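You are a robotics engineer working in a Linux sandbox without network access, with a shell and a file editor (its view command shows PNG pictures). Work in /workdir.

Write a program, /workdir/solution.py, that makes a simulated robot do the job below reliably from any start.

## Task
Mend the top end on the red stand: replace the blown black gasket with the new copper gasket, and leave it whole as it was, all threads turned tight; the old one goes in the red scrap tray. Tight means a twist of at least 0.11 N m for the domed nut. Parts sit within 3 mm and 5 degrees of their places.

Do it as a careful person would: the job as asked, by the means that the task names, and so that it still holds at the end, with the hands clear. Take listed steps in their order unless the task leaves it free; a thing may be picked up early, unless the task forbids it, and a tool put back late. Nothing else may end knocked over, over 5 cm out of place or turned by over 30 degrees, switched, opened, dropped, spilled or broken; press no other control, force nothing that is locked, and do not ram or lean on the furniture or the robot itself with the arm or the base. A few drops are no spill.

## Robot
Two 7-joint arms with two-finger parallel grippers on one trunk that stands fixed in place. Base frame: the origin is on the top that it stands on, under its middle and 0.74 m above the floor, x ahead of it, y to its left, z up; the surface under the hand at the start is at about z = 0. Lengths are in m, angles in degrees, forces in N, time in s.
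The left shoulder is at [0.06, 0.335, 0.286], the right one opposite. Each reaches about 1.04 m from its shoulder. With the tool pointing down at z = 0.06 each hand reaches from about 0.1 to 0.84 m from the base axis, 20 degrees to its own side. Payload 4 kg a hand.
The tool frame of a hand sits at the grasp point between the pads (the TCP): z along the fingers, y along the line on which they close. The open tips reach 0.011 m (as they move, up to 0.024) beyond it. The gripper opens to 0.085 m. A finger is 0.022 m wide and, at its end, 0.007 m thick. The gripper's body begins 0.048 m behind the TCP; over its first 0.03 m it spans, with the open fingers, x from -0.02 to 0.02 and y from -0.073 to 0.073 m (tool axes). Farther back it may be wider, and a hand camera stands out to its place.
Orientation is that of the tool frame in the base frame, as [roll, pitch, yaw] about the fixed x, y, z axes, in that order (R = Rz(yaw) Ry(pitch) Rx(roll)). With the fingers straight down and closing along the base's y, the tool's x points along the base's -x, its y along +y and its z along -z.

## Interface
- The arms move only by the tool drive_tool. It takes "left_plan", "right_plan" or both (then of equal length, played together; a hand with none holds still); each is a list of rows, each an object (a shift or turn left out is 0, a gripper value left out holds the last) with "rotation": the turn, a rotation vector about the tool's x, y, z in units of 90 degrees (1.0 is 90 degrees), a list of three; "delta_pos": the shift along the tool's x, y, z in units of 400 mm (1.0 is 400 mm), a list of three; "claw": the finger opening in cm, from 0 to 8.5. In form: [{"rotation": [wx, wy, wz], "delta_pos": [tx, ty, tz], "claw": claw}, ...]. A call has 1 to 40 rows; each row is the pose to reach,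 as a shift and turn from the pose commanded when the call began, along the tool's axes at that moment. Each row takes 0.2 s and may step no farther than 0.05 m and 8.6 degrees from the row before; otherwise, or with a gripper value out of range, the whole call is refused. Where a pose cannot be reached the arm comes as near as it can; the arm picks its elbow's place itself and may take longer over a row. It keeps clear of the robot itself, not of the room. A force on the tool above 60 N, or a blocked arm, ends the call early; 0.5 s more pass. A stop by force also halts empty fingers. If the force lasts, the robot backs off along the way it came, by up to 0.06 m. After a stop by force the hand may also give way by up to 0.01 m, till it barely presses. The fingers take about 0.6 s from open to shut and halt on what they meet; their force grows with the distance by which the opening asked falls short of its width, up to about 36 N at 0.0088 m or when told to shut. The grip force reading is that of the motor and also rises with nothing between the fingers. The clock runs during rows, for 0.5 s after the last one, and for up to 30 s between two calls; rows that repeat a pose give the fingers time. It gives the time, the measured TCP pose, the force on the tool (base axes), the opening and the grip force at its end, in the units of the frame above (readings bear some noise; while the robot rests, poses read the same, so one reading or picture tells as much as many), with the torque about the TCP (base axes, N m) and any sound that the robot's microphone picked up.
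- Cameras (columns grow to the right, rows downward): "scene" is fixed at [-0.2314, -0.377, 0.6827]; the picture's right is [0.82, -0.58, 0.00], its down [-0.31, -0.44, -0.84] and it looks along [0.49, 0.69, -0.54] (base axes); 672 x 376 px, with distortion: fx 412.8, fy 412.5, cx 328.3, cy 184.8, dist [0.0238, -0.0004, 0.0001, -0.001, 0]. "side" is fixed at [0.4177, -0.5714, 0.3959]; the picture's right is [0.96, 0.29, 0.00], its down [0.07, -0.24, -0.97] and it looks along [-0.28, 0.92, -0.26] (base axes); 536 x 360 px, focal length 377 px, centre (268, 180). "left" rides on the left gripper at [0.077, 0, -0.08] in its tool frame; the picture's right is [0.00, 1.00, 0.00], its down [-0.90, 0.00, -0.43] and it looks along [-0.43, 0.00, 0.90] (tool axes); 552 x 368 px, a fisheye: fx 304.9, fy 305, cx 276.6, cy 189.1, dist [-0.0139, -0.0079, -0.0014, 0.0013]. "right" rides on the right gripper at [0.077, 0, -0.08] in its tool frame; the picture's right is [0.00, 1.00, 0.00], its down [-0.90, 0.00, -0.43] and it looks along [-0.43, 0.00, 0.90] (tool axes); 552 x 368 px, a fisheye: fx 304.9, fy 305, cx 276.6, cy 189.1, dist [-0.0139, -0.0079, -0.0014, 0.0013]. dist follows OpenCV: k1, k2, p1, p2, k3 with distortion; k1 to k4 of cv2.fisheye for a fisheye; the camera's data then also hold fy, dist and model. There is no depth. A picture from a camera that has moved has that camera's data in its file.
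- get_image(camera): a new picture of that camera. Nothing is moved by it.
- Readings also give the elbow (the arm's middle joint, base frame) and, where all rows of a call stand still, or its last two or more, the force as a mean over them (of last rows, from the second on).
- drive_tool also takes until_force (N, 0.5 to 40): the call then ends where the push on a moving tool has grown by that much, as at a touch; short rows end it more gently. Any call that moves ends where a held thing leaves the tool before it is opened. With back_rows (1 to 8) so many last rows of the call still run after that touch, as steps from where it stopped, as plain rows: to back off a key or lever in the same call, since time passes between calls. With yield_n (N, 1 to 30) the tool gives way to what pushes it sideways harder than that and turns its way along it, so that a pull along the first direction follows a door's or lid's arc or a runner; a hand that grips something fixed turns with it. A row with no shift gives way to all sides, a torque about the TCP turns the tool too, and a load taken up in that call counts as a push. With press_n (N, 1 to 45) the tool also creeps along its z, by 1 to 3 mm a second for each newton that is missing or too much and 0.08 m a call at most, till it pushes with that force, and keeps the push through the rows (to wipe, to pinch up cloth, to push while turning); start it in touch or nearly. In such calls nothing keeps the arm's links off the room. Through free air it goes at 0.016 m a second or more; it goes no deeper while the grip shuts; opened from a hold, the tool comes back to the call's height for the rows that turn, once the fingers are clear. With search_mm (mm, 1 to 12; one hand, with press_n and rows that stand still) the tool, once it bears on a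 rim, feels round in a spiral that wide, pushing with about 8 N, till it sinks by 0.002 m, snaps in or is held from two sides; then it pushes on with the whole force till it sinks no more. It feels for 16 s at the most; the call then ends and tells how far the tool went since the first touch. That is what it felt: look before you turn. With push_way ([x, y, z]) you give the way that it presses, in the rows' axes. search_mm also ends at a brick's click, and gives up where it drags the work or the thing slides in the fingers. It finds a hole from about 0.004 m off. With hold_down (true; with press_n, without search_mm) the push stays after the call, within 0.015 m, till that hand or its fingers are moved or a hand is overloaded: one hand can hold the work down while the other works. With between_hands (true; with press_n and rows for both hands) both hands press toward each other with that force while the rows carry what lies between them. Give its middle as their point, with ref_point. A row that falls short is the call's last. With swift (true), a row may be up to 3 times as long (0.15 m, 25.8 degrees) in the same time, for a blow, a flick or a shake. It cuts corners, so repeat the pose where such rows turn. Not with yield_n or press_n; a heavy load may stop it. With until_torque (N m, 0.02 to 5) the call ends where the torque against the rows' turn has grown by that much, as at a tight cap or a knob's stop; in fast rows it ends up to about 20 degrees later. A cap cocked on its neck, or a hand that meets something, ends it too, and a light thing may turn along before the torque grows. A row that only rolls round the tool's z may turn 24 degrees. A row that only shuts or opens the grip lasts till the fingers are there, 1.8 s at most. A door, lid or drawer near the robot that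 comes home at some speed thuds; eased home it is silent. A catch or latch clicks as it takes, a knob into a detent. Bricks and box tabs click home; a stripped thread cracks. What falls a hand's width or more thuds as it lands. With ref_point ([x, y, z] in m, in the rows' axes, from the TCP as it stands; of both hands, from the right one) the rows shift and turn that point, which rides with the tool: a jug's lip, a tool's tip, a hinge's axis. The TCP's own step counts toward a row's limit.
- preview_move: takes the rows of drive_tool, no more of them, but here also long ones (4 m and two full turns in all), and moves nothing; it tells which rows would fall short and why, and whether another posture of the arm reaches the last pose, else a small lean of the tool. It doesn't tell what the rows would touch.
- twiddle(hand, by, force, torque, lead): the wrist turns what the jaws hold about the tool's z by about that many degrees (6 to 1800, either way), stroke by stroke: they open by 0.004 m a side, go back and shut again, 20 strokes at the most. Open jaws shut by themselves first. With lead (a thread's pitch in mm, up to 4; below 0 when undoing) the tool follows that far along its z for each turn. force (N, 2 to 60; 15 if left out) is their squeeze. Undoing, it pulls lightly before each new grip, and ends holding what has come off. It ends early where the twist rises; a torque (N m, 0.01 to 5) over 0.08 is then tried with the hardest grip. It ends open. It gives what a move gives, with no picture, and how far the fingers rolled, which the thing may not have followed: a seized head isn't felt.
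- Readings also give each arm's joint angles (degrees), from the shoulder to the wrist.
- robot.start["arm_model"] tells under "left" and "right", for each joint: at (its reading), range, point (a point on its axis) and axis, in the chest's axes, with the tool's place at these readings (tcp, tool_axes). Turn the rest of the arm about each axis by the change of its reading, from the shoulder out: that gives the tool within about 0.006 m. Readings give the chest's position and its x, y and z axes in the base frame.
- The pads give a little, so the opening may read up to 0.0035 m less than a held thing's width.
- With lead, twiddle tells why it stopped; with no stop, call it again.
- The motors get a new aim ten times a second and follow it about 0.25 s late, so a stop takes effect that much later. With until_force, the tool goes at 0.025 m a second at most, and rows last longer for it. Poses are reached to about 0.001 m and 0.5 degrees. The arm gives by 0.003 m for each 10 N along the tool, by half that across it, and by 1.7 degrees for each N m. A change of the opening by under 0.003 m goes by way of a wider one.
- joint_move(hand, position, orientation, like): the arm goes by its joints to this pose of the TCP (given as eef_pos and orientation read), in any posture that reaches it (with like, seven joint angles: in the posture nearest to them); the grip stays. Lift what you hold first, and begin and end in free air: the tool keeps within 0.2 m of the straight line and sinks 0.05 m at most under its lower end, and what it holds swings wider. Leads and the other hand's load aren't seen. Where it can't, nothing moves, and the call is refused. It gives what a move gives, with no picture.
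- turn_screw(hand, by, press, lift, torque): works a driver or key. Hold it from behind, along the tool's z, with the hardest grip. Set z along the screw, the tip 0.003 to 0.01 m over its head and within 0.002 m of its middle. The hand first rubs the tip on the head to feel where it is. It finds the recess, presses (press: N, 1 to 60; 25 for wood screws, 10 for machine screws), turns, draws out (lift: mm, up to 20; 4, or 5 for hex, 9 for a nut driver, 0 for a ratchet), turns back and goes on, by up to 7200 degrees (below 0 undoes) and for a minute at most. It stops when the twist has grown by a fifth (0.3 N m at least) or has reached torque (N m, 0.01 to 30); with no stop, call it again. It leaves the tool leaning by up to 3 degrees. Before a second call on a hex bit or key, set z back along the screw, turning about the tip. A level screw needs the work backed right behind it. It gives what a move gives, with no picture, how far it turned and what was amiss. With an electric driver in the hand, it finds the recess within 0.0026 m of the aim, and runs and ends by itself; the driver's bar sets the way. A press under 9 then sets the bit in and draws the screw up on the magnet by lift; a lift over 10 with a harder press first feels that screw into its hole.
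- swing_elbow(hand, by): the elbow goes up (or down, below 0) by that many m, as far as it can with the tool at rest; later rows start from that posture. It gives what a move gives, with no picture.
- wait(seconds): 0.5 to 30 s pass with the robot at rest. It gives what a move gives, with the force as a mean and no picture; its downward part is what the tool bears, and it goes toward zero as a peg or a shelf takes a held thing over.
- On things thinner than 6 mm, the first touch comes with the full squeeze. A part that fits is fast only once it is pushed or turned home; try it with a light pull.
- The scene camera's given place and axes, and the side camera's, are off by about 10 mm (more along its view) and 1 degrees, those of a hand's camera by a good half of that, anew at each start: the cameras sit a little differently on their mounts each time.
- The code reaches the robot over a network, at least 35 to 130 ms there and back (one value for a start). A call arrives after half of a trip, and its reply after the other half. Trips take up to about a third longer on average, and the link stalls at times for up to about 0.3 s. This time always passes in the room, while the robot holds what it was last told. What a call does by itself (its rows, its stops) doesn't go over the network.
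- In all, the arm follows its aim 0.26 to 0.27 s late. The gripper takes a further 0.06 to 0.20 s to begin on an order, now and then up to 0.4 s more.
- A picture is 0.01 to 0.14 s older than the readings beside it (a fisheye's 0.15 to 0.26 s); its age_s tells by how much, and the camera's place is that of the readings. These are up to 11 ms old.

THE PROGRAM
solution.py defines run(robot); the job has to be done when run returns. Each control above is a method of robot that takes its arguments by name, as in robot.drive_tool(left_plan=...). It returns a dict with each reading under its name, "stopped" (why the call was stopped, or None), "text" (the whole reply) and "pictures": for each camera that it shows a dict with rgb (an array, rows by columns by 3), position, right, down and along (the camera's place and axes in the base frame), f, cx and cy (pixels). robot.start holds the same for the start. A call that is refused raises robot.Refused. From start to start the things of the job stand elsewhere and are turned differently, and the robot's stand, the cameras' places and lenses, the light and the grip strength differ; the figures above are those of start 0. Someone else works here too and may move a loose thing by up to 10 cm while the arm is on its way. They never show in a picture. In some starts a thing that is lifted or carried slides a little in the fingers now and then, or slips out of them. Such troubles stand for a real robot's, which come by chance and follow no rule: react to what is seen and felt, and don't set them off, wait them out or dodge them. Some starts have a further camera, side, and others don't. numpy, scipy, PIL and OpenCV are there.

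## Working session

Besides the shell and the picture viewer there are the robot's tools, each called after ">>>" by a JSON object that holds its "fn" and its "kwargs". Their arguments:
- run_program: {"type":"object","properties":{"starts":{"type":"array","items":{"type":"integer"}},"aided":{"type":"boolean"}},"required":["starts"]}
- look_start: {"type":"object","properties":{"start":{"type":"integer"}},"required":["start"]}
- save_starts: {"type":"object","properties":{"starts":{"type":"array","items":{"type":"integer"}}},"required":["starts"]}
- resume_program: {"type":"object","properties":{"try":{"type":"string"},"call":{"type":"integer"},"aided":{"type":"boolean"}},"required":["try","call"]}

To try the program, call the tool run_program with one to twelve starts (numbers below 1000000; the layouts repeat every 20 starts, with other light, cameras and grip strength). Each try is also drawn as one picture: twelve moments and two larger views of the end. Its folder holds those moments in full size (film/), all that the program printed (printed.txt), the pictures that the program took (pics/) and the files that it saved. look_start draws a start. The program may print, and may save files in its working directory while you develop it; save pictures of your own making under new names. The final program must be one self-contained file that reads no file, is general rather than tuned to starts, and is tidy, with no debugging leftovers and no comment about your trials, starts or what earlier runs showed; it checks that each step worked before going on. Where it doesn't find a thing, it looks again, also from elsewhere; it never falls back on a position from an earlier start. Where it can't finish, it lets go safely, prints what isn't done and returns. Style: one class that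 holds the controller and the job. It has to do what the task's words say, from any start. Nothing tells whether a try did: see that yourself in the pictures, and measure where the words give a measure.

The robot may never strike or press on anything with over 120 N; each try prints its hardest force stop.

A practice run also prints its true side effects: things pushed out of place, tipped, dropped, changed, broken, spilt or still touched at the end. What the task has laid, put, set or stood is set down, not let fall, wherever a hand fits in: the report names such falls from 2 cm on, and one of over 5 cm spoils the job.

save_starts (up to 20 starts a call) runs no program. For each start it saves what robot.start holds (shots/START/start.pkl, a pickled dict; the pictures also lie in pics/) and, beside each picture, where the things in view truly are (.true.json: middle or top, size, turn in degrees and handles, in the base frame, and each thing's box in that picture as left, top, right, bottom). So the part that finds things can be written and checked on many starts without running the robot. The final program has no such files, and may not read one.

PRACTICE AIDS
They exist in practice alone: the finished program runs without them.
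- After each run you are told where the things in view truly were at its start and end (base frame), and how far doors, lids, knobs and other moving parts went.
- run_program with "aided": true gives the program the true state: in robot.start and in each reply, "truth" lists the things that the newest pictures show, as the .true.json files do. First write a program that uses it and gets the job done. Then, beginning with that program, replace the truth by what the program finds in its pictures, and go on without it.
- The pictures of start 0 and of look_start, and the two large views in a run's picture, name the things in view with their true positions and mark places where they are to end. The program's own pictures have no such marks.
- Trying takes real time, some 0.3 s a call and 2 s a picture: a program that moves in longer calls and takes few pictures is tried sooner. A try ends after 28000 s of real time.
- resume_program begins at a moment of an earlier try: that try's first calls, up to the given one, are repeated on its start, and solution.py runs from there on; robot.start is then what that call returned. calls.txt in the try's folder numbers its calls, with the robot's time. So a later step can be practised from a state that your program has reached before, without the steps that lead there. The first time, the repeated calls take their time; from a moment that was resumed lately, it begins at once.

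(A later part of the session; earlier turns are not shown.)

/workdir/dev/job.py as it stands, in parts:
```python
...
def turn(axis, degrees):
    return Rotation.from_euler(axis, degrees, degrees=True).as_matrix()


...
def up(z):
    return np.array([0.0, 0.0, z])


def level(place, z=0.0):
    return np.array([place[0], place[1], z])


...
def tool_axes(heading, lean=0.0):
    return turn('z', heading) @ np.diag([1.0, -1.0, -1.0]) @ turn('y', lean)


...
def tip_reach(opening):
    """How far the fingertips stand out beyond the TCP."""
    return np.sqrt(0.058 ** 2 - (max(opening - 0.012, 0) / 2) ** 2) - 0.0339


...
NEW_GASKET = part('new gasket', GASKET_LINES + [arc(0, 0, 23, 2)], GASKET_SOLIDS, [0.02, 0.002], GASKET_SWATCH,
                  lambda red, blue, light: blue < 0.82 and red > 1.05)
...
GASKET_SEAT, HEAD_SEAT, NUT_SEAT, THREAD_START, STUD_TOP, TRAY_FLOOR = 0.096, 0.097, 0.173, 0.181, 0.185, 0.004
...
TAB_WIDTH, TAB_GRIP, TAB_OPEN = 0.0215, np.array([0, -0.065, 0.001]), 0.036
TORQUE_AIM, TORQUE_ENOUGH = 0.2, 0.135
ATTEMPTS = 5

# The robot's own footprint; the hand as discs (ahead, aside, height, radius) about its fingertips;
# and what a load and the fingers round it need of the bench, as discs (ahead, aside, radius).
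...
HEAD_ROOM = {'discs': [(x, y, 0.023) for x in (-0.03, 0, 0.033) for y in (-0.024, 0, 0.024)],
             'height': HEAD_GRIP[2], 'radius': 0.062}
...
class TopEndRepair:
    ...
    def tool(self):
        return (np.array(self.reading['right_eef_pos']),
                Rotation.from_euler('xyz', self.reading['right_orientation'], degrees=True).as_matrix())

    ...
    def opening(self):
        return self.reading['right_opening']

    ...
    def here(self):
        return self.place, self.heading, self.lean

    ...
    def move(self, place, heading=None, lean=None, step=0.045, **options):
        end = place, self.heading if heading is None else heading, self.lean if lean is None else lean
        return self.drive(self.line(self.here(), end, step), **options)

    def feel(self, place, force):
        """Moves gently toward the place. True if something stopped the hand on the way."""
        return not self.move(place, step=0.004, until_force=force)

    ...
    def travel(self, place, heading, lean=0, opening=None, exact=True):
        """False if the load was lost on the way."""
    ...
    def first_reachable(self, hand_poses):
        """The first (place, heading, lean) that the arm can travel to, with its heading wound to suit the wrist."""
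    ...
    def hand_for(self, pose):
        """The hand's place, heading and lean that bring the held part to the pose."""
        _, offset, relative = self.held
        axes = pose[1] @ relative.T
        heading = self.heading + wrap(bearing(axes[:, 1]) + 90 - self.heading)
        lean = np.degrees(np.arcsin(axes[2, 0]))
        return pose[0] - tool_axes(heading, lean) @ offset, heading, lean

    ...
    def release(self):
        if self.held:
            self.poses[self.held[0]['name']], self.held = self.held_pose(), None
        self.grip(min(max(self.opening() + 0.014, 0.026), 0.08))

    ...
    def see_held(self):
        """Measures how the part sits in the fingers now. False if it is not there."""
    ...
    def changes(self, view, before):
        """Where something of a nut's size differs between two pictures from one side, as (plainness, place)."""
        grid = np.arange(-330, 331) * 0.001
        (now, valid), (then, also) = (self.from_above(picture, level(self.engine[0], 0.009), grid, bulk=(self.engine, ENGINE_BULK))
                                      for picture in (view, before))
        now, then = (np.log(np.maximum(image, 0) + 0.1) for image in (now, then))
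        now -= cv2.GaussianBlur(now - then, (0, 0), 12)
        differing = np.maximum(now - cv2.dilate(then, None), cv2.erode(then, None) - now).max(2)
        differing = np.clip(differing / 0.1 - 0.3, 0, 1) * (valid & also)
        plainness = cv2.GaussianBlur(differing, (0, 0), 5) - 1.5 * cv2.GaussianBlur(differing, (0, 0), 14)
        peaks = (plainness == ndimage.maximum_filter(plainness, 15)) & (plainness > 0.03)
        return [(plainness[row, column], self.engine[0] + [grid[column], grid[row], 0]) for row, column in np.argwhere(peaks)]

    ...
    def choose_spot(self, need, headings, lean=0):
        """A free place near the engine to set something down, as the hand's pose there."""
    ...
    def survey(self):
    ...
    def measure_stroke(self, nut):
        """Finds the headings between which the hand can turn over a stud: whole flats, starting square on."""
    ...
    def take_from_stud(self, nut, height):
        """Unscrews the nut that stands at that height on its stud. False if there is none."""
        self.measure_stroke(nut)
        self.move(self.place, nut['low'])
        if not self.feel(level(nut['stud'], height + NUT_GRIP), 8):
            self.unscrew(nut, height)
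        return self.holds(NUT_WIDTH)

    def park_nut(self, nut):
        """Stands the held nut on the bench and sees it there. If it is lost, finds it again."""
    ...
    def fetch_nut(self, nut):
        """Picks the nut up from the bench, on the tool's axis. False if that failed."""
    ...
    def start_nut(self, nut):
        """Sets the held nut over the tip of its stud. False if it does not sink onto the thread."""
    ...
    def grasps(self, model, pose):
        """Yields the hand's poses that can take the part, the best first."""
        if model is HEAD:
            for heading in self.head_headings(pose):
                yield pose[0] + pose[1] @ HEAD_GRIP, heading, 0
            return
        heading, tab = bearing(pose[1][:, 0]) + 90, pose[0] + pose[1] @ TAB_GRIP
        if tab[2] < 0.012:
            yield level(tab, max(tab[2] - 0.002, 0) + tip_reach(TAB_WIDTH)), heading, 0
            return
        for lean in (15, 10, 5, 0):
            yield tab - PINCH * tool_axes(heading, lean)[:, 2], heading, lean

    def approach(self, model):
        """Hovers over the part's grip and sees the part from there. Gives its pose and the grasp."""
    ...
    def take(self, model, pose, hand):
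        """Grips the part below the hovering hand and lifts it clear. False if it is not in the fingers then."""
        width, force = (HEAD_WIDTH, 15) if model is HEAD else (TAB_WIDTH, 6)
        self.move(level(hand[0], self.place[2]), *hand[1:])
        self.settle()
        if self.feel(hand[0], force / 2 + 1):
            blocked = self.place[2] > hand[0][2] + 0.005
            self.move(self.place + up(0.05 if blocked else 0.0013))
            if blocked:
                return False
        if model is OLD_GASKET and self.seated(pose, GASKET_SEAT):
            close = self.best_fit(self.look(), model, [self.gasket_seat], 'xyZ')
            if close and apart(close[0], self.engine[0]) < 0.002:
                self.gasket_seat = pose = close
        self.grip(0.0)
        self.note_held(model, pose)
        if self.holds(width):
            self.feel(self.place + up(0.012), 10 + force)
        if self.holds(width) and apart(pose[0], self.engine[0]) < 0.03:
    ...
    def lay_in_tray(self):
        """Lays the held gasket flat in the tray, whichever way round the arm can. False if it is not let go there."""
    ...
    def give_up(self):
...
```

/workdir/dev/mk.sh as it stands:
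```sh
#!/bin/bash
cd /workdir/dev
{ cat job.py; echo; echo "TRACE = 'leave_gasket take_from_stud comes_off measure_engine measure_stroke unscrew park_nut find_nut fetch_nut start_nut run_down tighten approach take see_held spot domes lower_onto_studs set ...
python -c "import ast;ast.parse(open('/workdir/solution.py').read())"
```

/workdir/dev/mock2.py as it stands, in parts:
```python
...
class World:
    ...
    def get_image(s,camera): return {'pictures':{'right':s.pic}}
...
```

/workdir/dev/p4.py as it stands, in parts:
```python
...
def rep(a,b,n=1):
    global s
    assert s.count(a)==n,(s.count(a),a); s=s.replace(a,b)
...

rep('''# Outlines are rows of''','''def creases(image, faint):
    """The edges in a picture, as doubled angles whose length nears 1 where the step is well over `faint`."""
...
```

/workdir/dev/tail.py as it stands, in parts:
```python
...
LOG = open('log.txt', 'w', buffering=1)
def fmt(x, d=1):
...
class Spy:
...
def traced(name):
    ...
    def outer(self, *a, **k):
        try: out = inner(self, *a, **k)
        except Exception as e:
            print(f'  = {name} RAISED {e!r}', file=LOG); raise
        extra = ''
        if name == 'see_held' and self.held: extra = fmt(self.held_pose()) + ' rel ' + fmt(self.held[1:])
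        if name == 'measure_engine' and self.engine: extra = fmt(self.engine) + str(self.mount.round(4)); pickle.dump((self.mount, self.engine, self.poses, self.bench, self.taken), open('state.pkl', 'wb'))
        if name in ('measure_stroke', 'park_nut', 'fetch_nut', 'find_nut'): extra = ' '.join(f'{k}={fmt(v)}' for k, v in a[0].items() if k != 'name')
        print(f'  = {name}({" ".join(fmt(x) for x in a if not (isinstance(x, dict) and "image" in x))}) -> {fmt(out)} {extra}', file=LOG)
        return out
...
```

```bash
cd /workdir/dev; cat > p7.py <<'E'
exec(open('p4.py').read().split("rep('''# Outlines")[0])
rep("level(self.engine[0], 0.009), grid, bulk","level(self.engine[0], 0.005), grid, bulk")
rep("(plainness > 0.03)","(plainness > 0.08)")
rep('''        if tab[2] < 0.012:
            yield level(tab, max(tab[2] - 0.002, 0) + tip_reach(TAB_WIDTH)), heading, 0
            return
''','''        if tab[2] < 0.012:    # lying flat, it is caught between the corners of the pads
            corner = level(pose[0] + pose[1] @ (0, -0.058, 0), max(tab[2], 0.001) - 0.004)
            for lean in FLAT:
                yield corner - tool_axes(heading, lean) @ (-0.011, 0, tip_reach(TAB_WIDTH)), heading, lean
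            return
''')
rep("ATTEMPTS = 5\n","ATTEMPTS = 5\nFLAT = [25, 15]\n")
rep('''        if self.feel(hand[0], force / 2 + 1):
            blocked = self.place[2] > hand[0][2] + 0.005
            self.move(self.place + up(0.05 if blocked else 0.0013))
            if blocked:
                return False
''','''        if self.feel(hand[0], force / 2 + 1) and self.place[2] > hand[0][2] + 0.007:
            self.move(self.place + up(0.05))
            return False
''')
open('job.py','w').write(s)
E
python p7.py; sed -i 's/ domes / see_nut still_stands recover_nut pinch_nut hover_over_nut /' mk.sh; sed -i "s/'park_nut', 'fetch_nut', 'find_nut')/'park_nut', 'fetch_nut', 'still_stands')/" tail.py
cat > x4.py <<'E'

def run(robot):
    spy = Spy(robot); c = TopEndRepair(spy); rng = np.random.default_rng(int(abs(robot.start['right_eef_pos'][1]) * 1e6) + int(robot.start['pictures']['right']['rgb'].sum()) % 1000)
    def T(tag, *names):
        r = spy.get_image(camera='right')
        L = [x for x in r['truth'] if any(n in x['name'] for n in names) and (abs(x['centre'][2] - 0.182) > 0.0005)]
        print('TRUTH', tag, [(x['name'][:8], x.get('centre'), x.get('tilt'), x.get('yaw'), x.get('foot_top_z')) for x in L], file=LOG)
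    inner = c.drive; armed = [False]
    def drive(way, **o):
        high = [i for i, w in enumerate(way) if w[0][2] > 0.225 and 0 < i < len(way) - 3]
        if armed[0] and not o and len(high) > 2 and 0.011 < c.opening() < 0.03:
            armed[0] = False; i = int(rng.choice(high)); n = min(i + 9, len(way))
            print('DROP', fmt(way[i][0]), file=LOG)
            inner([(*w[:3], c.opening() + 0.008 if k >= i else None) for k, w in enumerate(way[:n])]); inner([(*c.here(), 0.0)] * 3); T('dropped', 'domed', 'copper')
            return False
        return inner(way, **o)
    c.drive = drive
    def nut_exp():
        nut = c.nuts[0]; c.take_from_stud(nut, NUT_SEAT)
        for k in range(4):
            if k % 2: c.measure_stroke(nut)
            armed[0] = True
            if k == 2: c.measure_stroke(nut)
            armed[0] and k == 2 and print('not dropped', file=LOG)
            c.park_nut(nut); armed[0] = False; T('recovered', 'domed')
            for _ in range(4):
                if c.fetch_nut(nut): break
            T('fetched', 'domed'); print('OFF', fmt(c.tool()[0]), file=LOG)
            if k == 0: c.measure_stroke(nut); print('START', c.start_nut(nut), file=LOG); c.move(c.place + up(0.02))
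        c.park_nut(nut)
    def gasket_exp():
        pose, hand = c.approach(NEW_GASKET); c.take(NEW_GASKET, pose, hand); c.taken.pop('tab'); c.taken.pop('head')
        for lean in rng.permutation([15, 25, 35]):
            FLAT[:] = [int(lean)]
            if c.held:
                p, h, _ = c.choose_spot(HEAD_ROOM, [75, 90, 105])
                hand = c.first_reachable([c.hand_for((level(p, 0.1), turn('z', h - 90)))]); c.travel(*hand); c.release(); c.move(c.place + up(0.03)); T('dropped', 'copper')
            pose, hand = c.approach(NEW_GASKET); ok = c.take(NEW_GASKET, pose, hand); T(f'taken {lean} {ok}', 'copper')
            if ok: c.move(c.place + up(0.12), step=0.025); c.see_held(); T('high', 'copper')
        if c.held: print('LAY', c.lay_in_tray(), file=LOG); T('laid', 'copper')
    c.survey()
    for exp in (nut_exp, gasket_exp):
        try: exp()
        except Exception as e:
            armed[0] = False; print(exp.__name__, repr(e)); print('FAIL', repr(e), file=LOG); print(traceback.format_exc(), file=LOG); c.give_up()
E
./mk.sh; cat x4.py >> ../solution.py; python -m pyflakes job.py 2>/dev/null; sed -i 's/    def domes(s,v,near,r).*/    def see_nut(s,v,near,others=()): return ([(level(n["p"]),np.eye(3)) for n in s.world.nuts if n["p"][2]<0.01 and apart(n["p"],near)<0.014]+[None])[0]\n    def changes(s,v,b): return [(0.3,level(n["p"])) for n in s.world.nuts if n["p"][2]<0.01]/' mock2.py; python mock2.py 1 8,300 17,900 1,370 2>&1 | tail -20
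```

```text
nut 1 is tight: 0.42 N m
nut 2 is tight: 0.42 N m
nut 3 is tight: 0.42 N m
nut 4 is tight: 0.42 N m
The top end is mended.
1 853 271 300 [('nut drop', np.float64(0.0)), ('nut drop', np.float64(0.0)), ('nut drop', np.float64(0.0)), ('nut drop', np.float64(0.0)), ('head', np.float64(0.0)), ('old gasket', np.float64(0.0)), ('new gasket', np.float64(0.0)), ('head', np.float64(0.0))] [-39, -39, -39, -39]
Stopped: nut 4 is nowhere to be seen. Not done: take off the nuts, lift off the head, put the old gasket in the scrap tray, lay the new gasket, put the head back, screw on the nuts, check that the nuts are tight, inspect the work.
8 391 98 300 [('nut drop', np.float64(0.0)), ('nut drop', np.float64(0.0)), ('nut drop', np.float64(0.0)), ('nut drop', np.float64(0.2085))] [0, 0, 0, 0]
nut 1 is tight: 0.42 N m
nut 2 is tight: 0.42 N m
nut 3 is tight: 0.42 N m
nut 4 is tight: 0.42 N m
The top end is mended.
17 857 272 300 [('nut drop', np.float64(0.0)), ('nut drop', np.float64(0.0)), ('nut drop', np.float64(0.0)), ('nut drop', np.float64(0.0)), ('head', np.float64(0.0)), ('old gasket', np.float64(0.0)), ('new gasket', np.float64(0.0)), ('head', np.float64(0.0))] [-39, -39, -39, -39]
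nut 1 is tight: 0.42 N m
nut 2 is tight: 0.42 N m
nut 3 is tight: 0.42 N m
nut 4 is tight: 0.42 N m
The top end is mended.
1 875 281 300 [('nut drop', np.float64(0.0)), ('nut drop', np.float64(0.0)), ('nut drop', np.float64(0.0)), ('nut drop', np.float64(0.0)), ('head', np.float64(0.0)), ('old gasket', np.float64(0.1238)), ('old gasket', np.float64(0.0)), ('new gasket', np.float64(0.0)), ('head', np.float64(0.0))] [-39, -39, -39, -39]
```

>>> {"fn": "run_program", "kwargs": {"starts": [100,103,105,106,107,108,111,112,116,117,60,39], "aided": true}}

```text
start 100: the program ran to its end; ended at 1005 s after 677 calls; force stops 0; side effects: none; picture: runs/020_start100/film.png
truly, at the start (base frame, m): new copper gasket middle [0.328, 0.023, 0.021], turned -78.0 degrees; finned cylinder head middle [0.184, 0.208, 0.129], turned -90.0 degrees; camshaft middle [0.185, 0.215, 0.151], turned -90.0 degrees; rocker carrier middle [0.185, 0.205, 0.162], turned -90.0 degrees; domed nut middle [0.161, 0.234, 0.182], turned -90.0 degrees; domed nut middle [0.209, 0.234, 0.182], turned -90.0 degrees; domed nut middle [0.161, 0.176, 0.182], turned -90.0 degrees; domed nut middle [0.209, 0.176, 0.182], turned -90.0 degrees; blown black gasket middle [0.185, 0.195, 0.097], turned -90.0 degrees; scrap tray top [0.172, 0.015, 0.004], turned -90.0 degrees; top end leaflet middle [0.511, 0.147, 0.133], turned -94.0 degrees; wooden gasket rest middle [0.325, 0.038, 0.01], turned -78.0 degrees; steel parts pan middle [0.315, 0.38, 0.008], turned -90.0 degrees; folded grey shorts middle [0.342, 0.711, 0.024], turned 1.0 degrees; ramp plate middle [0.35, -0.15, 0.007], turned -90.0 degrees; folded grey shorts middle [0.356, 0.704, 0.008], turned -1.0 degrees
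truly, at the end (base frame, m): new copper gasket middle [0.172, 0.025, 0.005], turned -90.0 degrees; finned cylinder head middle [0.184, 0.209, 0.129], turned -90.0 degrees; camshaft middle [0.185, 0.215, 0.151], turned -90.0 degrees; rocker carrier middle [0.185, 0.205, 0.162], turned -90.0 degrees; domed nut middle [0.161, 0.234, 0.182], turned -90.0 degrees; domed nut middle [0.209, 0.234, 0.182], turned -90.0 degrees; domed nut middle [0.161, 0.176, 0.182], turned -90.0 degrees; domed nut middle [0.07, 0.161, 0.007], turned -104.0 degrees; blown black gasket middle [0.185, 0.195, 0.097], turned -90.0 degrees; scrap tray top [0.172, 0.015, 0.004], turned -90.0 degrees; red scrap tray middle [0.172, 0.015, 0.012], turned -90.0 degrees; long steel sleeve middle [0.175, -0.155, 0.02], turned -90.0 degrees; black starter ratchet middle [0.25, -0.15, 0.005], turned -90.0 degrees; wooden gasket rest middle [0.325, 0.038, 0.01], turned -78.0 degrees; ramp plate middle [0.35, -0.15, 0.007], turned -90.0 degrees; finned sheave middle [0.19, -0.26, 0.013], turned -90.0 degrees
nut_exp Refused('row 9 steps farther than a row can; nothing moved')

start 103: the program ran to its end; ended at 448 s after 274 calls; force stops 0; side effects: none; picture: runs/020_start103/film.png
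truly, at the start (base frame, m): new copper gasket middle [0.423, 0.019, 0.021], turned -80.0 degrees; finned cylinder head middle [0.284, 0.109, 0.129], turned -90.0 degrees; camshaft middle [0.285, 0.115, 0.151], turned -90.0 degrees; rocker carrier middle [0.285, 0.105, 0.162], turned -90.0 degrees; domed nut middle [0.261, 0.134, 0.182], turned -90.0 degrees; domed nut middle [0.309, 0.134, 0.182], turned -90.0 degrees; domed nut middle [0.261, 0.076, 0.182], turned -90.0 degrees; domed nut middle [0.309, 0.076, 0.182], turned -90.0 degrees; blown black gasket middle [0.285, 0.095, 0.097], turned -90.0 degrees; scrap tray top [0.272, -0.085, 0.004], turned -90.0 degrees; red scrap tray middle [0.272, -0.085, 0.012], turned -90.0 degrees; wooden gasket rest middle [0.421, 0.034, 0.01], turned -80.0 degrees; top end leaflet middle [0.61, 0.065, 0.133], turned -86.0 degrees; long steel sleeve middle [0.275, -0.255, 0.02], turned -90.0 degrees; steel parts pan middle [0.415, 0.28, 0.008], turned -90.0 degrees; black starter ratchet middle [0.35, -0.25, 0.005], turned -90.0 degrees
truly, at the end (base frame, m): new copper gasket middle [0.149, 0.088, 0.001], turned -94.0 degrees; finned cylinder head middle [0.284, 0.109, 0.129], turned -90.0 degrees; camshaft middle [0.285, 0.115, 0.151], turned -90.0 degrees; rocker carrier middle [0.285, 0.105, 0.162], turned -90.0 degrees; domed nut middle [0.261, 0.134, 0.182], turned -90.0 degrees; domed nut middle [0.309, 0.134, 0.182], turned -90.0 degrees; domed nut middle [0.261, 0.076, 0.182], turned -90.0 degrees; domed nut middle [0.212, 0.232, 0.007], turned 61.0 degrees; blown black gasket middle [0.285, 0.095, 0.097], turned -90.0 degrees; scrap tray top [0.272, -0.085, 0.004], turned -90.0 degrees; beige shorts middle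 [0.137, 0.611, 0.028], its own corners (two of the hem, then the upper outer ends) [[0.063, 0.603, 0.001], [0.153, 0.704, 0.002], [0.103, 0.661, 0.023], [0.237, 0.65, 0.001]], the middle of its top edge [0.199, 0.665, 0.017], 20% lying open; red scrap tray middle [0.272, -0.085, 0.012], turned -90.0 degrees; wooden gasket rest middle [0.421, 0.034, 0.01], turned -80.0 degrees
nut_exp Refused('row 9 steps farther than a row can; nothing moved')
gasket_exp RuntimeError('the new gasket is out of reach')

start 105: the program ran to its end; ended at 719 s after 1103 calls; force stops 0; side effects: head gasket is still touched; picture: runs/020_start105/film.png
truly, at the start (base frame, m): new copper gasket middle [0.326, 0.077, 0.021], turned -89.0 degrees; finned cylinder head middle [0.184, 0.209, 0.129], turned -90.0 degrees; camshaft middle [0.185, 0.215, 0.151], turned -90.0 degrees; rocker carrier middle [0.185, 0.205, 0.162], turned -90.0 degrees; domed nut middle [0.161, 0.234, 0.182], turned -90.0 degrees; domed nut middle [0.209, 0.234, 0.182], turned -90.0 degrees; domed nut middle [0.161, 0.176, 0.182], turned -90.0 degrees; domed nut middle [0.209, 0.176, 0.182], turned -90.0 degrees; blown black gasket middle [0.185, 0.195, 0.097], turned -90.0 degrees; scrap tray top [0.172, 0.015, 0.004], turned -90.0 degrees; wooden gasket rest middle [0.325, 0.092, 0.01], turned -89.0 degrees; top end leaflet middle [0.513, 0.25, 0.133], turned -86.0 degrees; red scrap tray middle [0.172, 0.015, 0.012], turned -90.0 degrees; steel parts pan middle [0.315, 0.38, 0.008], turned -90.0 degrees; ramp plate middle [0.35, -0.15, 0.007], turned -90.0 degrees; black starter ratchet middle [0.25, -0.15, 0.005], turned -90.0 degrees
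truly, at the end (base frame, m): new copper gasket middle [0.172, 0.006, 0.04], turned 90.0 degrees; finned cylinder head middle [0.184, 0.209, 0.129], turned -90.0 degrees; camshaft middle [0.185, 0.215, 0.151], turned -90.0 degrees; rocker carrier middle [0.185, 0.205, 0.162], turned -90.0 degrees; domed nut middle [0.161, 0.234, 0.182], turned -90.0 degrees; domed nut middle [0.209, 0.234, 0.182], turned -90.0 degrees; domed nut middle [0.161, 0.176, 0.182], turned -90.0 degrees; domed nut middle [0.209, 0.176, 0.19], turned 163.0 degrees; blown black gasket middle [0.185, 0.195, 0.097], turned -90.0 degrees; scrap tray top [0.172, 0.015, 0.004], turned -90.0 degrees; red scrap tray middle [0.172, 0.015, 0.012], turned -90.0 degrees; wooden gasket rest middle [0.325, 0.092, 0.01], turned -89.0 degrees; long steel sleeve middle [0.175, -0.155, 0.02], turned -90.0 degrees; black starter ratchet middle [0.25, -0.15, 0.005], turned -90.0 degrees; ramp plate middle [0.35, -0.15, 0.007], turned -90.0 degrees; finned sheave middle [0.19, -0.26, 0.013], turned -90.0 degrees
nut_exp RuntimeError('nut 1 is nowhere to be seen')

start 106: the program ran to its end; ended at 775 s after 1716 calls; force stops 0; side effects: head nut on the floor; picture: runs/020_start106/film.png
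truly, at the start (base frame, m): new copper gasket middle [0.318, 0.024, 0.021], turned -97.0 degrees; finned cylinder head middle [0.184, 0.158, 0.129], turned -90.0 degrees; camshaft middle [0.185, 0.165, 0.151], turned -90.0 degrees; rocker carrier middle [0.185, 0.155, 0.162], turned -90.0 degrees; domed nut middle [0.161, 0.184, 0.182], turned -90.0 degrees; domed nut middle [0.209, 0.184, 0.182], turned -90.0 degrees; domed nut middle [0.161, 0.126, 0.182], turned -90.0 degrees; domed nut middle [0.209, 0.126, 0.182], turned -90.0 degrees; blown black gasket middle [0.185, 0.145, 0.097], turned -90.0 degrees; scrap tray top [0.172, -0.035, 0.004], turned -90.0 degrees; top end leaflet middle [0.496, 0.204, 0.133], turned -94.0 degrees; wooden gasket rest middle [0.32, 0.04, 0.01], turned -97.0 degrees; steel parts pan middle [0.315, 0.33, 0.008], turned -90.0 degrees; folded grey shorts middle [0.342, 0.661, 0.024], turned 1.0 degrees; red scrap tray middle [0.172, -0.035, 0.012], turned -90.0 degrees
truly, at the end (base frame, m): new copper gasket middle [0.319, 0.154, 0.001], turned -90.0 degrees; finned cylinder head middle [0.184, 0.158, 0.129], turned -90.0 degrees; camshaft middle [0.185, 0.165, 0.151], turned -90.0 degrees; rocker carrier middle [0.185, 0.155, 0.162], turned -90.0 degrees; domed nut middle [0.161, 0.184, 0.182], turned -90.0 degrees; domed nut middle [0.209, 0.184, 0.182], turned -90.0 degrees; domed nut middle [0.161, 0.126, 0.182], turned -90.0 degrees; domed nut middle [-0.251, 0.078, -0.731], turned 42.0 degrees; blown black gasket middle [0.185, 0.145, 0.097], turned -90.0 degrees; scrap tray top [0.172, -0.035, 0.004], turned -90.0 degrees; wooden gasket rest middle [0.32, 0.037, 0.01], turned -96.0 degrees; red scrap tray middle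 [0.172, -0.035, 0.012], turned -90.0 degrees; top end leaflet middle [0.522, 0.204, 0.133], turned -93.0 degrees; steel parts pan middle [0.315, 0.33, 0.008], turned -90.0 degrees; ramp plate middle [0.35, -0.2, 0.007], turned -90.0 degrees; black starter ratchet middle [0.25, -0.2, 0.005], turned -90.0 degrees
nut_exp RuntimeError('nut 1 is nowhere to be seen')

start 107: the program ran to its end; ended at 958 s after 1146 calls; force stops 0; side effects: none; picture: runs/020_start107/film.png
truly, at the start (base frame, m): new copper gasket middle [0.412, 0.085, 0.021], turned -90.0 degrees; finned cylinder head middle [0.284, 0.208, 0.129], turned -90.0 degrees; camshaft middle [0.285, 0.215, 0.151], turned -90.0 degrees; rocker carrier middle [0.285, 0.205, 0.162], turned -90.0 degrees; domed nut middle [0.261, 0.234, 0.182], turned -90.0 degrees; domed nut middle [0.309, 0.234, 0.182], turned -90.0 degrees; domed nut middle [0.261, 0.176, 0.182], turned -90.0 degrees; domed nut middle [0.309, 0.176, 0.182], turned -90.0 degrees; blown black gasket middle [0.285, 0.195, 0.097], turned -90.0 degrees; scrap tray top [0.272, 0.015, 0.004], turned -90.0 degrees; wooden gasket rest middle [0.412, 0.1, 0.01], turned -90.0 degrees; red scrap tray middle [0.272, 0.015, 0.012], turned -90.0 degrees; top end leaflet middle [0.585, 0.192, 0.133], turned -91.0 degrees; long steel sleeve middle [0.275, -0.155, 0.02], turned -90.0 degrees; black starter ratchet middle [0.35, -0.15, 0.005], turned -90.0 degrees
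truly, at the end (base frame, m): new copper gasket middle [0.273, 0.023, 0.005], turned -90.0 degrees; finned cylinder head middle [0.284, 0.208, 0.129], turned -90.0 degrees; camshaft middle [0.285, 0.215, 0.151], turned -90.0 degrees; rocker carrier middle [0.285, 0.205, 0.162], turned -90.0 degrees; domed nut middle [0.261, 0.234, 0.182], turned -90.0 degrees; domed nut middle [0.309, 0.234, 0.182], turned -90.0 degrees; domed nut middle [0.261, 0.176, 0.182], turned -90.0 degrees; domed nut middle [0.399, 0.205, 0.009], turned -151.0 degrees; blown black gasket middle [0.285, 0.195, 0.097], turned -90.0 degrees; scrap tray top [0.272, 0.015, 0.004], turned -90.0 degrees; red scrap tray middle [0.272, 0.015, 0.012], turned -90.0 degrees; long steel sleeve middle [0.275, -0.155, 0.02], turned -90.0 degrees; black starter ratchet middle [0.35, -0.15, 0.005], turned -90.0 degrees; wooden gasket rest middle [0.412, 0.1, 0.01], turned -90.0 degrees; ramp plate middle [0.45, -0.15, 0.007], turned -90.0 degrees; finned sheave middle [0.29, -0.26, 0.013], turned -90.0 degrees
nut_exp Refused('row 10 steps farther than a row can; nothing moved')

start 108: the program ran to its end; ended at 1056 s after 783 calls; force stops 0; side effects: none; picture: runs/020_start108/film.png
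truly, at the start (base frame, m): new copper gasket middle [0.315, 0.127, 0.021], turned -95.0 degrees; finned cylinder head middle [0.184, 0.259, 0.129], turned -90.0 degrees; camshaft middle [0.185, 0.265, 0.151], turned -90.0 degrees; rocker carrier middle [0.185, 0.255, 0.162], turned -90.0 degrees; domed nut middle [0.161, 0.284, 0.182], turned -90.0 degrees; domed nut middle [0.209, 0.284, 0.182], turned -90.0 degrees; domed nut middle [0.161, 0.226, 0.182], turned -90.0 degrees; domed nut middle [0.209, 0.226, 0.182], turned -90.0 degrees; blown black gasket middle [0.185, 0.245, 0.097], turned -90.0 degrees; scrap tray top [0.172, 0.065, 0.004], turned -90.0 degrees; wooden gasket rest middle [0.317, 0.142, 0.01], turned -95.0 degrees; top end leaflet middle [0.498, 0.257, 0.133], turned -89.0 degrees; ramp plate middle [0.35, -0.1, 0.007], turned -90.0 degrees; steel parts pan middle [0.315, 0.43, 0.008], turned -90.0 degrees; black starter ratchet middle [0.25, -0.1, 0.005], turned -90.0 degrees; red scrap tray middle [0.172, 0.065, 0.012], turned -90.0 degrees
truly, at the end (base frame, m): new copper gasket middle [0.315, 0.127, 0.021], turned -95.0 degrees; finned cylinder head middle [0.184, 0.259, 0.129], turned -90.0 degrees; camshaft middle [0.185, 0.265, 0.151], turned -90.0 degrees; rocker carrier middle [0.185, 0.255, 0.162], turned -90.0 degrees; domed nut middle [0.161, 0.284, 0.182], turned -90.0 degrees; domed nut middle [0.209, 0.284, 0.182], turned -90.0 degrees; domed nut middle [0.161, 0.226, 0.182], turned -90.0 degrees; domed nut middle [0.209, 0.226, 0.19], turned -39.0 degrees; blown black gasket middle [0.185, 0.245, 0.097], turned -90.0 degrees; scrap tray top [0.172, 0.063, 0.004], turned -90.0 degrees; wooden gasket rest middle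 [0.317, 0.142, 0.01], turned -95.0 degrees; top end leaflet middle [0.532, 0.256, 0.133], turned -84.0 degrees; red scrap tray middle [0.172, 0.063, 0.012], turned -90.0 degrees; beige shorts middle [0.037, 0.761, 0.028], its own corners (two of the hem, then the upper outer ends) [[-0.037, 0.753, 0.001], [0.053, 0.854, 0.002], [0.003, 0.811, 0.023], [0.137, 0.8, 0.001]], the middle of its top edge [0.099, 0.815, 0.017], 20% lying open; steel parts pan middle [0.315, 0.43, 0.008], turned -90.0 degrees; ramp plate middle [0.35, -0.1, 0.007], turned -90.0 degrees
nut_exp RuntimeError('nut 1 is nowhere to be seen')
gasket_exp RuntimeError('the new gasket is out of reach')

start 111: the program ran to its end; ended at 726 s after 907 calls; force stops 0; side effects: none; picture: runs/020_start111/film.png
truly, at the start (base frame, m): new copper gasket middle [0.415, -0.05, 0.021], turned -100.0 degrees; finned cylinder head middle [0.284, 0.159, 0.129], turned -90.0 degrees; camshaft middle [0.285, 0.165, 0.151], turned -90.0 degrees; rocker carrier middle [0.285, 0.155, 0.162], turned -90.0 degrees; domed nut middle [0.261, 0.184, 0.182], turned -90.0 degrees; domed nut middle [0.309, 0.184, 0.182], turned -90.0 degrees; domed nut middle [0.261, 0.126, 0.182], turned -90.0 degrees; domed nut middle [0.309, 0.126, 0.182], turned -90.0 degrees; blown black gasket middle [0.285, 0.145, 0.097], turned -90.0 degrees; scrap tray top [0.272, -0.035, 0.004], turned -90.0 degrees; top end leaflet middle [0.587, 0.115, 0.133], turned -90.0 degrees; wooden gasket rest middle [0.418, -0.035, 0.01], turned -100.0 degrees; ramp plate middle [0.45, -0.2, 0.007], turned -90.0 degrees; black starter ratchet middle [0.35, -0.2, 0.005], turned -90.0 degrees; red scrap tray middle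 [0.272, -0.035, 0.012], turned -90.0 degrees
truly, at the end (base frame, m): new copper gasket middle [0.272, -0.026, 0.005], turned -90.0 degrees; finned cylinder head middle [0.284, 0.159, 0.129], turned -90.0 degrees; camshaft middle [0.285, 0.165, 0.151], turned -90.0 degrees; rocker carrier middle [0.285, 0.155, 0.162], turned -90.0 degrees; domed nut middle [0.261, 0.184, 0.182], turned -90.0 degrees; domed nut middle [0.309, 0.184, 0.182], turned -90.0 degrees; domed nut middle [0.261, 0.126, 0.182], turned -90.0 degrees; domed nut middle [0.206, 0.143, 0.009], turned 64.0 degrees; blown black gasket middle [0.285, 0.145, 0.097], turned -90.0 degrees; scrap tray top [0.272, -0.035, 0.004], turned -90.0 degrees; red scrap tray middle [0.272, -0.035, 0.012], turned -90.0 degrees; long steel sleeve middle [0.275, -0.205, 0.02], turned -90.0 degrees; wooden gasket rest middle [0.418, -0.035, 0.01], turned -100.0 degrees; black starter ratchet middle [0.35, -0.2, 0.005], turned -90.0 degrees; ramp plate middle [0.45, -0.2, 0.007], turned -90.0 degrees; finned sheave middle [0.29, -0.31, 0.013], turned -90.0 degrees
nut_exp RuntimeError('nut 1 is nowhere to be seen')

start 112: the program ran to its end; ended at 569 s after 1484 calls; force stops 0; side effects: none; picture: runs/020_start112/film.png
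truly, at the start (base frame, m): new copper gasket middle [0.32, -0.058, 0.021], turned -105.0 degrees; finned cylinder head middle [0.184, 0.108, 0.129], turned -90.0 degrees; camshaft middle [0.185, 0.115, 0.151], turned -90.0 degrees; rocker carrier middle [0.185, 0.105, 0.162], turned -90.0 degrees; domed nut middle [0.161, 0.134, 0.182], turned -90.0 degrees; domed nut middle [0.209, 0.134, 0.182], turned -90.0 degrees; domed nut middle [0.161, 0.076, 0.182], turned -90.0 degrees; domed nut middle [0.209, 0.076, 0.182], turned -90.0 degrees; blown black gasket middle [0.185, 0.095, 0.097], turned -90.0 degrees; scrap tray top [0.172, -0.085, 0.004], turned -90.0 degrees; top end leaflet middle [0.515, 0.119, 0.133], turned -89.0 degrees; steel parts pan middle [0.315, 0.28, 0.008], turned -90.0 degrees; folded grey shorts middle [0.342, 0.611, 0.024], turned 1.0 degrees; wooden gasket rest middle [0.324, -0.043, 0.01], turned -105.0 degrees
truly, at the end (base frame, m): new copper gasket middle [0.309, 0.092, 0.001], turned -116.0 degrees; finned cylinder head middle [0.184, 0.109, 0.129], turned -90.0 degrees; camshaft middle [0.185, 0.115, 0.151], turned -90.0 degrees; rocker carrier middle [0.185, 0.105, 0.162], turned -90.0 degrees; domed nut middle [0.161, 0.134, 0.182], turned -90.0 degrees; domed nut middle [0.209, 0.134, 0.182], turned -90.0 degrees; domed nut middle [0.161, 0.076, 0.182], turned -90.0 degrees; domed nut middle [0.209, 0.076, 0.19], turned 159.0 degrees; blown black gasket middle [0.185, 0.095, 0.097], turned -90.0 degrees; scrap tray top [0.172, -0.085, 0.004], turned -90.0 degrees; wooden gasket rest middle [0.324, -0.043, 0.01], turned -105.0 degrees; red scrap tray middle [0.172, -0.085, 0.012], turned -90.0 degrees; top end leaflet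 middle [0.515, 0.119, 0.133], turned -89.0 degrees; steel parts pan middle [0.315, 0.28, 0.008], turned -90.0 degrees; black starter ratchet middle [0.25, -0.25, 0.005], turned -90.0 degrees; ramp plate middle [0.35, -0.25, 0.007], turned -90.0 degrees
nut_exp RuntimeError('nut 1 is nowhere to be seen')

start 116: the program ran to its end; ended at 363 s after 220 calls; force stops 0; side effects: none; picture: runs/020_start116/film.png
truly, at the start (base frame, m): new copper gasket middle [0.346, 0.028, 0.021], turned -92.0 degrees; finned cylinder head middle [0.234, 0.208, 0.129], turned -90.0 degrees; camshaft middle [0.235, 0.215, 0.151], turned -90.0 degrees; rocker carrier middle [0.235, 0.205, 0.162], turned -90.0 degrees; domed nut middle [0.211, 0.234, 0.182], turned -90.0 degrees; domed nut middle [0.259, 0.234, 0.182], turned -90.0 degrees; domed nut middle [0.211, 0.176, 0.182], turned -90.0 degrees; domed nut middle [0.259, 0.176, 0.182], turned -90.0 degrees; blown black gasket middle [0.235, 0.195, 0.097], turned -90.0 degrees; scrap tray top [0.222, 0.015, 0.004], turned -90.0 degrees; top end leaflet middle [0.529, 0.251, 0.133], turned -91.0 degrees; wooden gasket rest middle [0.347, 0.043, 0.01], turned -92.0 degrees; ramp plate middle [0.4, -0.15, 0.007], turned -90.0 degrees; red scrap tray middle [0.222, 0.015, 0.012], turned -90.0 degrees; black starter ratchet middle [0.3, -0.15, 0.005], turned -90.0 degrees
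truly, at the end (base frame, m): new copper gasket middle [0.346, 0.028, 0.021], turned -92.0 degrees; finned cylinder head middle [0.234, 0.209, 0.129], turned -90.0 degrees; camshaft middle [0.235, 0.215, 0.151], turned -90.0 degrees; rocker carrier middle [0.235, 0.205, 0.162], turned -90.0 degrees; domed nut middle [0.211, 0.234, 0.182], turned -90.0 degrees; domed nut middle [0.259, 0.234, 0.182], turned -90.0 degrees; domed nut middle [0.211, 0.176, 0.182], turned -90.0 degrees; domed nut middle [0.259, 0.176, 0.19], turned 158.0 degrees; blown black gasket middle [0.235, 0.195, 0.097], turned -90.0 degrees; scrap tray top [0.222, 0.015, 0.004], turned -90.0 degrees; wooden gasket rest middle [0.347, 0.043, 0.01], turned -92.0 degrees; red scrap tray middle [0.222, 0.015, 0.012], turned -90.0 degrees; black starter ratchet middle [0.3, -0.15, 0.005], turned -90.0 degrees; ramp plate middle [0.4, -0.15, 0.007], turned -90.0 degrees; long steel sleeve middle [0.225, -0.155, 0.02], turned -90.0 degrees; roller sheave middle [0.39, -0.265, 0.022], turned -90.0 degrees
nut_exp RuntimeError('the arm fell short of its aim')
gasket_exp RuntimeError('the arm fell short of its aim')

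start 117: the program ran to its end; ended at 1123 s after 1966 calls; force stops 0; side effects: none; picture: runs/020_start117/film.png
truly, at the start (base frame, m): new copper gasket middle [0.306, -0.109, 0.021], turned -101.0 degrees; finned cylinder head middle [0.184, 0.109, 0.129], turned -90.0 degrees; camshaft middle [0.185, 0.115, 0.151], turned -90.0 degrees; rocker carrier middle [0.185, 0.105, 0.162], turned -90.0 degrees; domed nut middle [0.161, 0.134, 0.182], turned -90.0 degrees; domed nut middle [0.209, 0.134, 0.182], turned -90.0 degrees; domed nut middle [0.161, 0.076, 0.182], turned -90.0 degrees; domed nut middle [0.209, 0.076, 0.182], turned -90.0 degrees; blown black gasket middle [0.185, 0.095, 0.097], turned -90.0 degrees; scrap tray top [0.172, -0.085, 0.004], turned -90.0 degrees; top end leaflet middle [0.496, 0.034, 0.133], turned -87.0 degrees; wooden gasket rest middle [0.309, -0.094, 0.01], turned -101.0 degrees; steel parts pan middle [0.315, 0.28, 0.008], turned -90.0 degrees
truly, at the end (base frame, m): new copper gasket middle [0.313, 0.092, 0.001], turned -108.0 degrees; finned cylinder head middle [0.184, 0.109, 0.129], turned -90.0 degrees; camshaft middle [0.185, 0.115, 0.151], turned -90.0 degrees; rocker carrier middle [0.185, 0.105, 0.162], turned -90.0 degrees; domed nut middle [0.161, 0.134, 0.182], turned -90.0 degrees; domed nut middle [0.209, 0.134, 0.182], turned -90.0 degrees; domed nut middle [0.161, 0.076, 0.182], turned -90.0 degrees; domed nut middle [0.17, 0.089, 0.183], turned -30.0 degrees; blown black gasket middle [0.185, 0.095, 0.097], turned -90.0 degrees; scrap tray top [0.172, -0.085, 0.004], turned -90.0 degrees; wooden gasket rest middle [0.309, -0.094, 0.01], turned -101.0 degrees; ramp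 plate middle [0.35, -0.25, 0.007], turned -90.0 degrees; black starter ratchet middle [0.25, -0.25, 0.005], turned -90.0 degrees; red scrap tray middle [0.172, -0.085, 0.012], turned -90.0 degrees; top end leaflet middle [0.554, 0.039, 0.133], turned -90.0 degrees; long steel sleeve middle [0.175, -0.255, 0.02], turned -90.0 degrees
nut_exp RuntimeError('nut 1 is nowhere to be seen')

start 60: the program ran to its end; ended at 874 s after 988 calls; force stops 0; side effects: none; picture: runs/020_start60/film.png
truly, at the start (base frame, m): new copper gasket middle [0.328, 0.023, 0.021], turned -78.0 degrees; finned cylinder head middle [0.184, 0.208, 0.129], turned -90.0 degrees; camshaft middle [0.185, 0.215, 0.151], turned -90.0 degrees; rocker carrier middle [0.185, 0.205, 0.162], turned -90.0 degrees; domed nut middle [0.161, 0.234, 0.182], turned -90.0 degrees; domed nut middle [0.209, 0.234, 0.182], turned -90.0 degrees; domed nut middle [0.161, 0.176, 0.182], turned -90.0 degrees; domed nut middle [0.209, 0.176, 0.182], turned -90.0 degrees; blown black gasket middle [0.185, 0.195, 0.097], turned -90.0 degrees; scrap tray top [0.172, 0.015, 0.004], turned -90.0 degrees; top end leaflet middle [0.511, 0.147, 0.133], turned -94.0 degrees; wooden gasket rest middle [0.325, 0.038, 0.01], turned -78.0 degrees; ramp plate middle [0.35, -0.15, 0.007], turned -90.0 degrees; black starter ratchet middle [0.25, -0.15, 0.005], turned -90.0 degrees; red scrap tray middle [0.172, 0.015, 0.012], turned -90.0 degrees; long steel sleeve middle [0.175, -0.155, 0.02], turned -90.0 degrees
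truly, at the end (base frame, m): new copper gasket middle [0.326, 0.193, 0.001], turned -92.0 degrees; finned cylinder head middle [0.184, 0.208, 0.129], turned -90.0 degrees; camshaft middle [0.185, 0.215, 0.151], turned -90.0 degrees; rocker carrier middle [0.185, 0.205, 0.162], turned -90.0 degrees; domed nut middle [0.161, 0.234, 0.182], turned -90.0 degrees; domed nut middle [0.209, 0.234, 0.182], turned -90.0 degrees; domed nut middle [0.161, 0.176, 0.182], turned -90.0 degrees; domed nut middle [0.209, 0.176, 0.19], turned -76.0 degrees; blown black gasket middle [0.185, 0.195, 0.097], turned -90.0 degrees; scrap tray top [0.172, 0.015, 0.004], turned -90.0 degrees; wooden gasket rest middle [0.325, 0.039, 0.01], turned -78.0 degrees; ramp plate middle [0.35, -0.15, 0.007], turned -90.0 degrees; black starter ratchet middle [0.25, -0.15, 0.005], turned -90.0 degrees; red scrap tray middle [0.172, 0.015, 0.012], turned -90.0 degrees; long steel sleeve middle [0.175, -0.155, 0.02], turned -90.0 degrees; top end leaflet middle [0.547, 0.143, 0.133], turned -88.0 degrees
nut_exp RuntimeError('nut 1 is nowhere to be seen')

start 39: the program ran to its end; ended at 831 s after 1387 calls; force stops 0; side effects: none; picture: runs/020_start39/film.png
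truly, at the start (base frame, m): new copper gasket middle [0.389, -0.083, 0.021], turned -73.0 degrees; finned cylinder head middle [0.234, 0.108, 0.129], turned -90.0 degrees; camshaft middle [0.235, 0.115, 0.151], turned -90.0 degrees; rocker carrier middle [0.235, 0.105, 0.162], turned -90.0 degrees; domed nut middle [0.211, 0.134, 0.182], turned -90.0 degrees; domed nut middle [0.259, 0.134, 0.182], turned -90.0 degrees; domed nut middle [0.211, 0.076, 0.182], turned -90.0 degrees; domed nut middle [0.259, 0.076, 0.182], turned -90.0 degrees; blown black gasket middle [0.235, 0.095, 0.097], turned -90.0 degrees; scrap tray top [0.222, -0.085, 0.004], turned -90.0 degrees; top end leaflet middle [0.554, 0.035, 0.133], turned -90.0 degrees; wooden gasket rest middle [0.384, -0.069, 0.01], turned -73.0 degrees; ramp plate middle [0.4, -0.25, 0.007], turned -90.0 degrees
truly, at the end (base frame, m): new copper gasket middle [0.31, -0.029, 0.017], turned 26.0 degrees; finned cylinder head middle [0.234, 0.108, 0.129], turned -90.0 degrees; camshaft middle [0.235, 0.115, 0.151], turned -90.0 degrees; rocker carrier middle [0.235, 0.105, 0.162], turned -90.0 degrees; domed nut middle [0.211, 0.134, 0.182], turned -90.0 degrees; domed nut middle [0.259, 0.134, 0.182], turned -90.0 degrees; domed nut middle [0.211, 0.076, 0.182], turned -90.0 degrees; domed nut middle [0.227, 0.083, 0.182], turned 148.0 degrees; blown black gasket middle [0.235, 0.095, 0.097], turned -90.0 degrees; scrap tray top [0.22, -0.084, 0.004], turned -89.0 degrees; wooden gasket rest middle [0.391, -0.074, 0.01], turned -68.0 degrees; red scrap tray middle [0.22, -0.084, 0.012], turned -89.0 degrees; top end leaflet middle [0.566, 0.036, 0.133], turned -87.0 degrees; black starter ratchet middle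 [0.3, -0.25, 0.005], turned -90.0 degrees; long steel sleeve middle [0.225, -0.255, 0.02], turned -90.0 degrees; ramp plate middle [0.396, -0.252, 0.007], turned -90.0 degrees
nut_exp RuntimeError('nut 1 cannot be stood upright')
```

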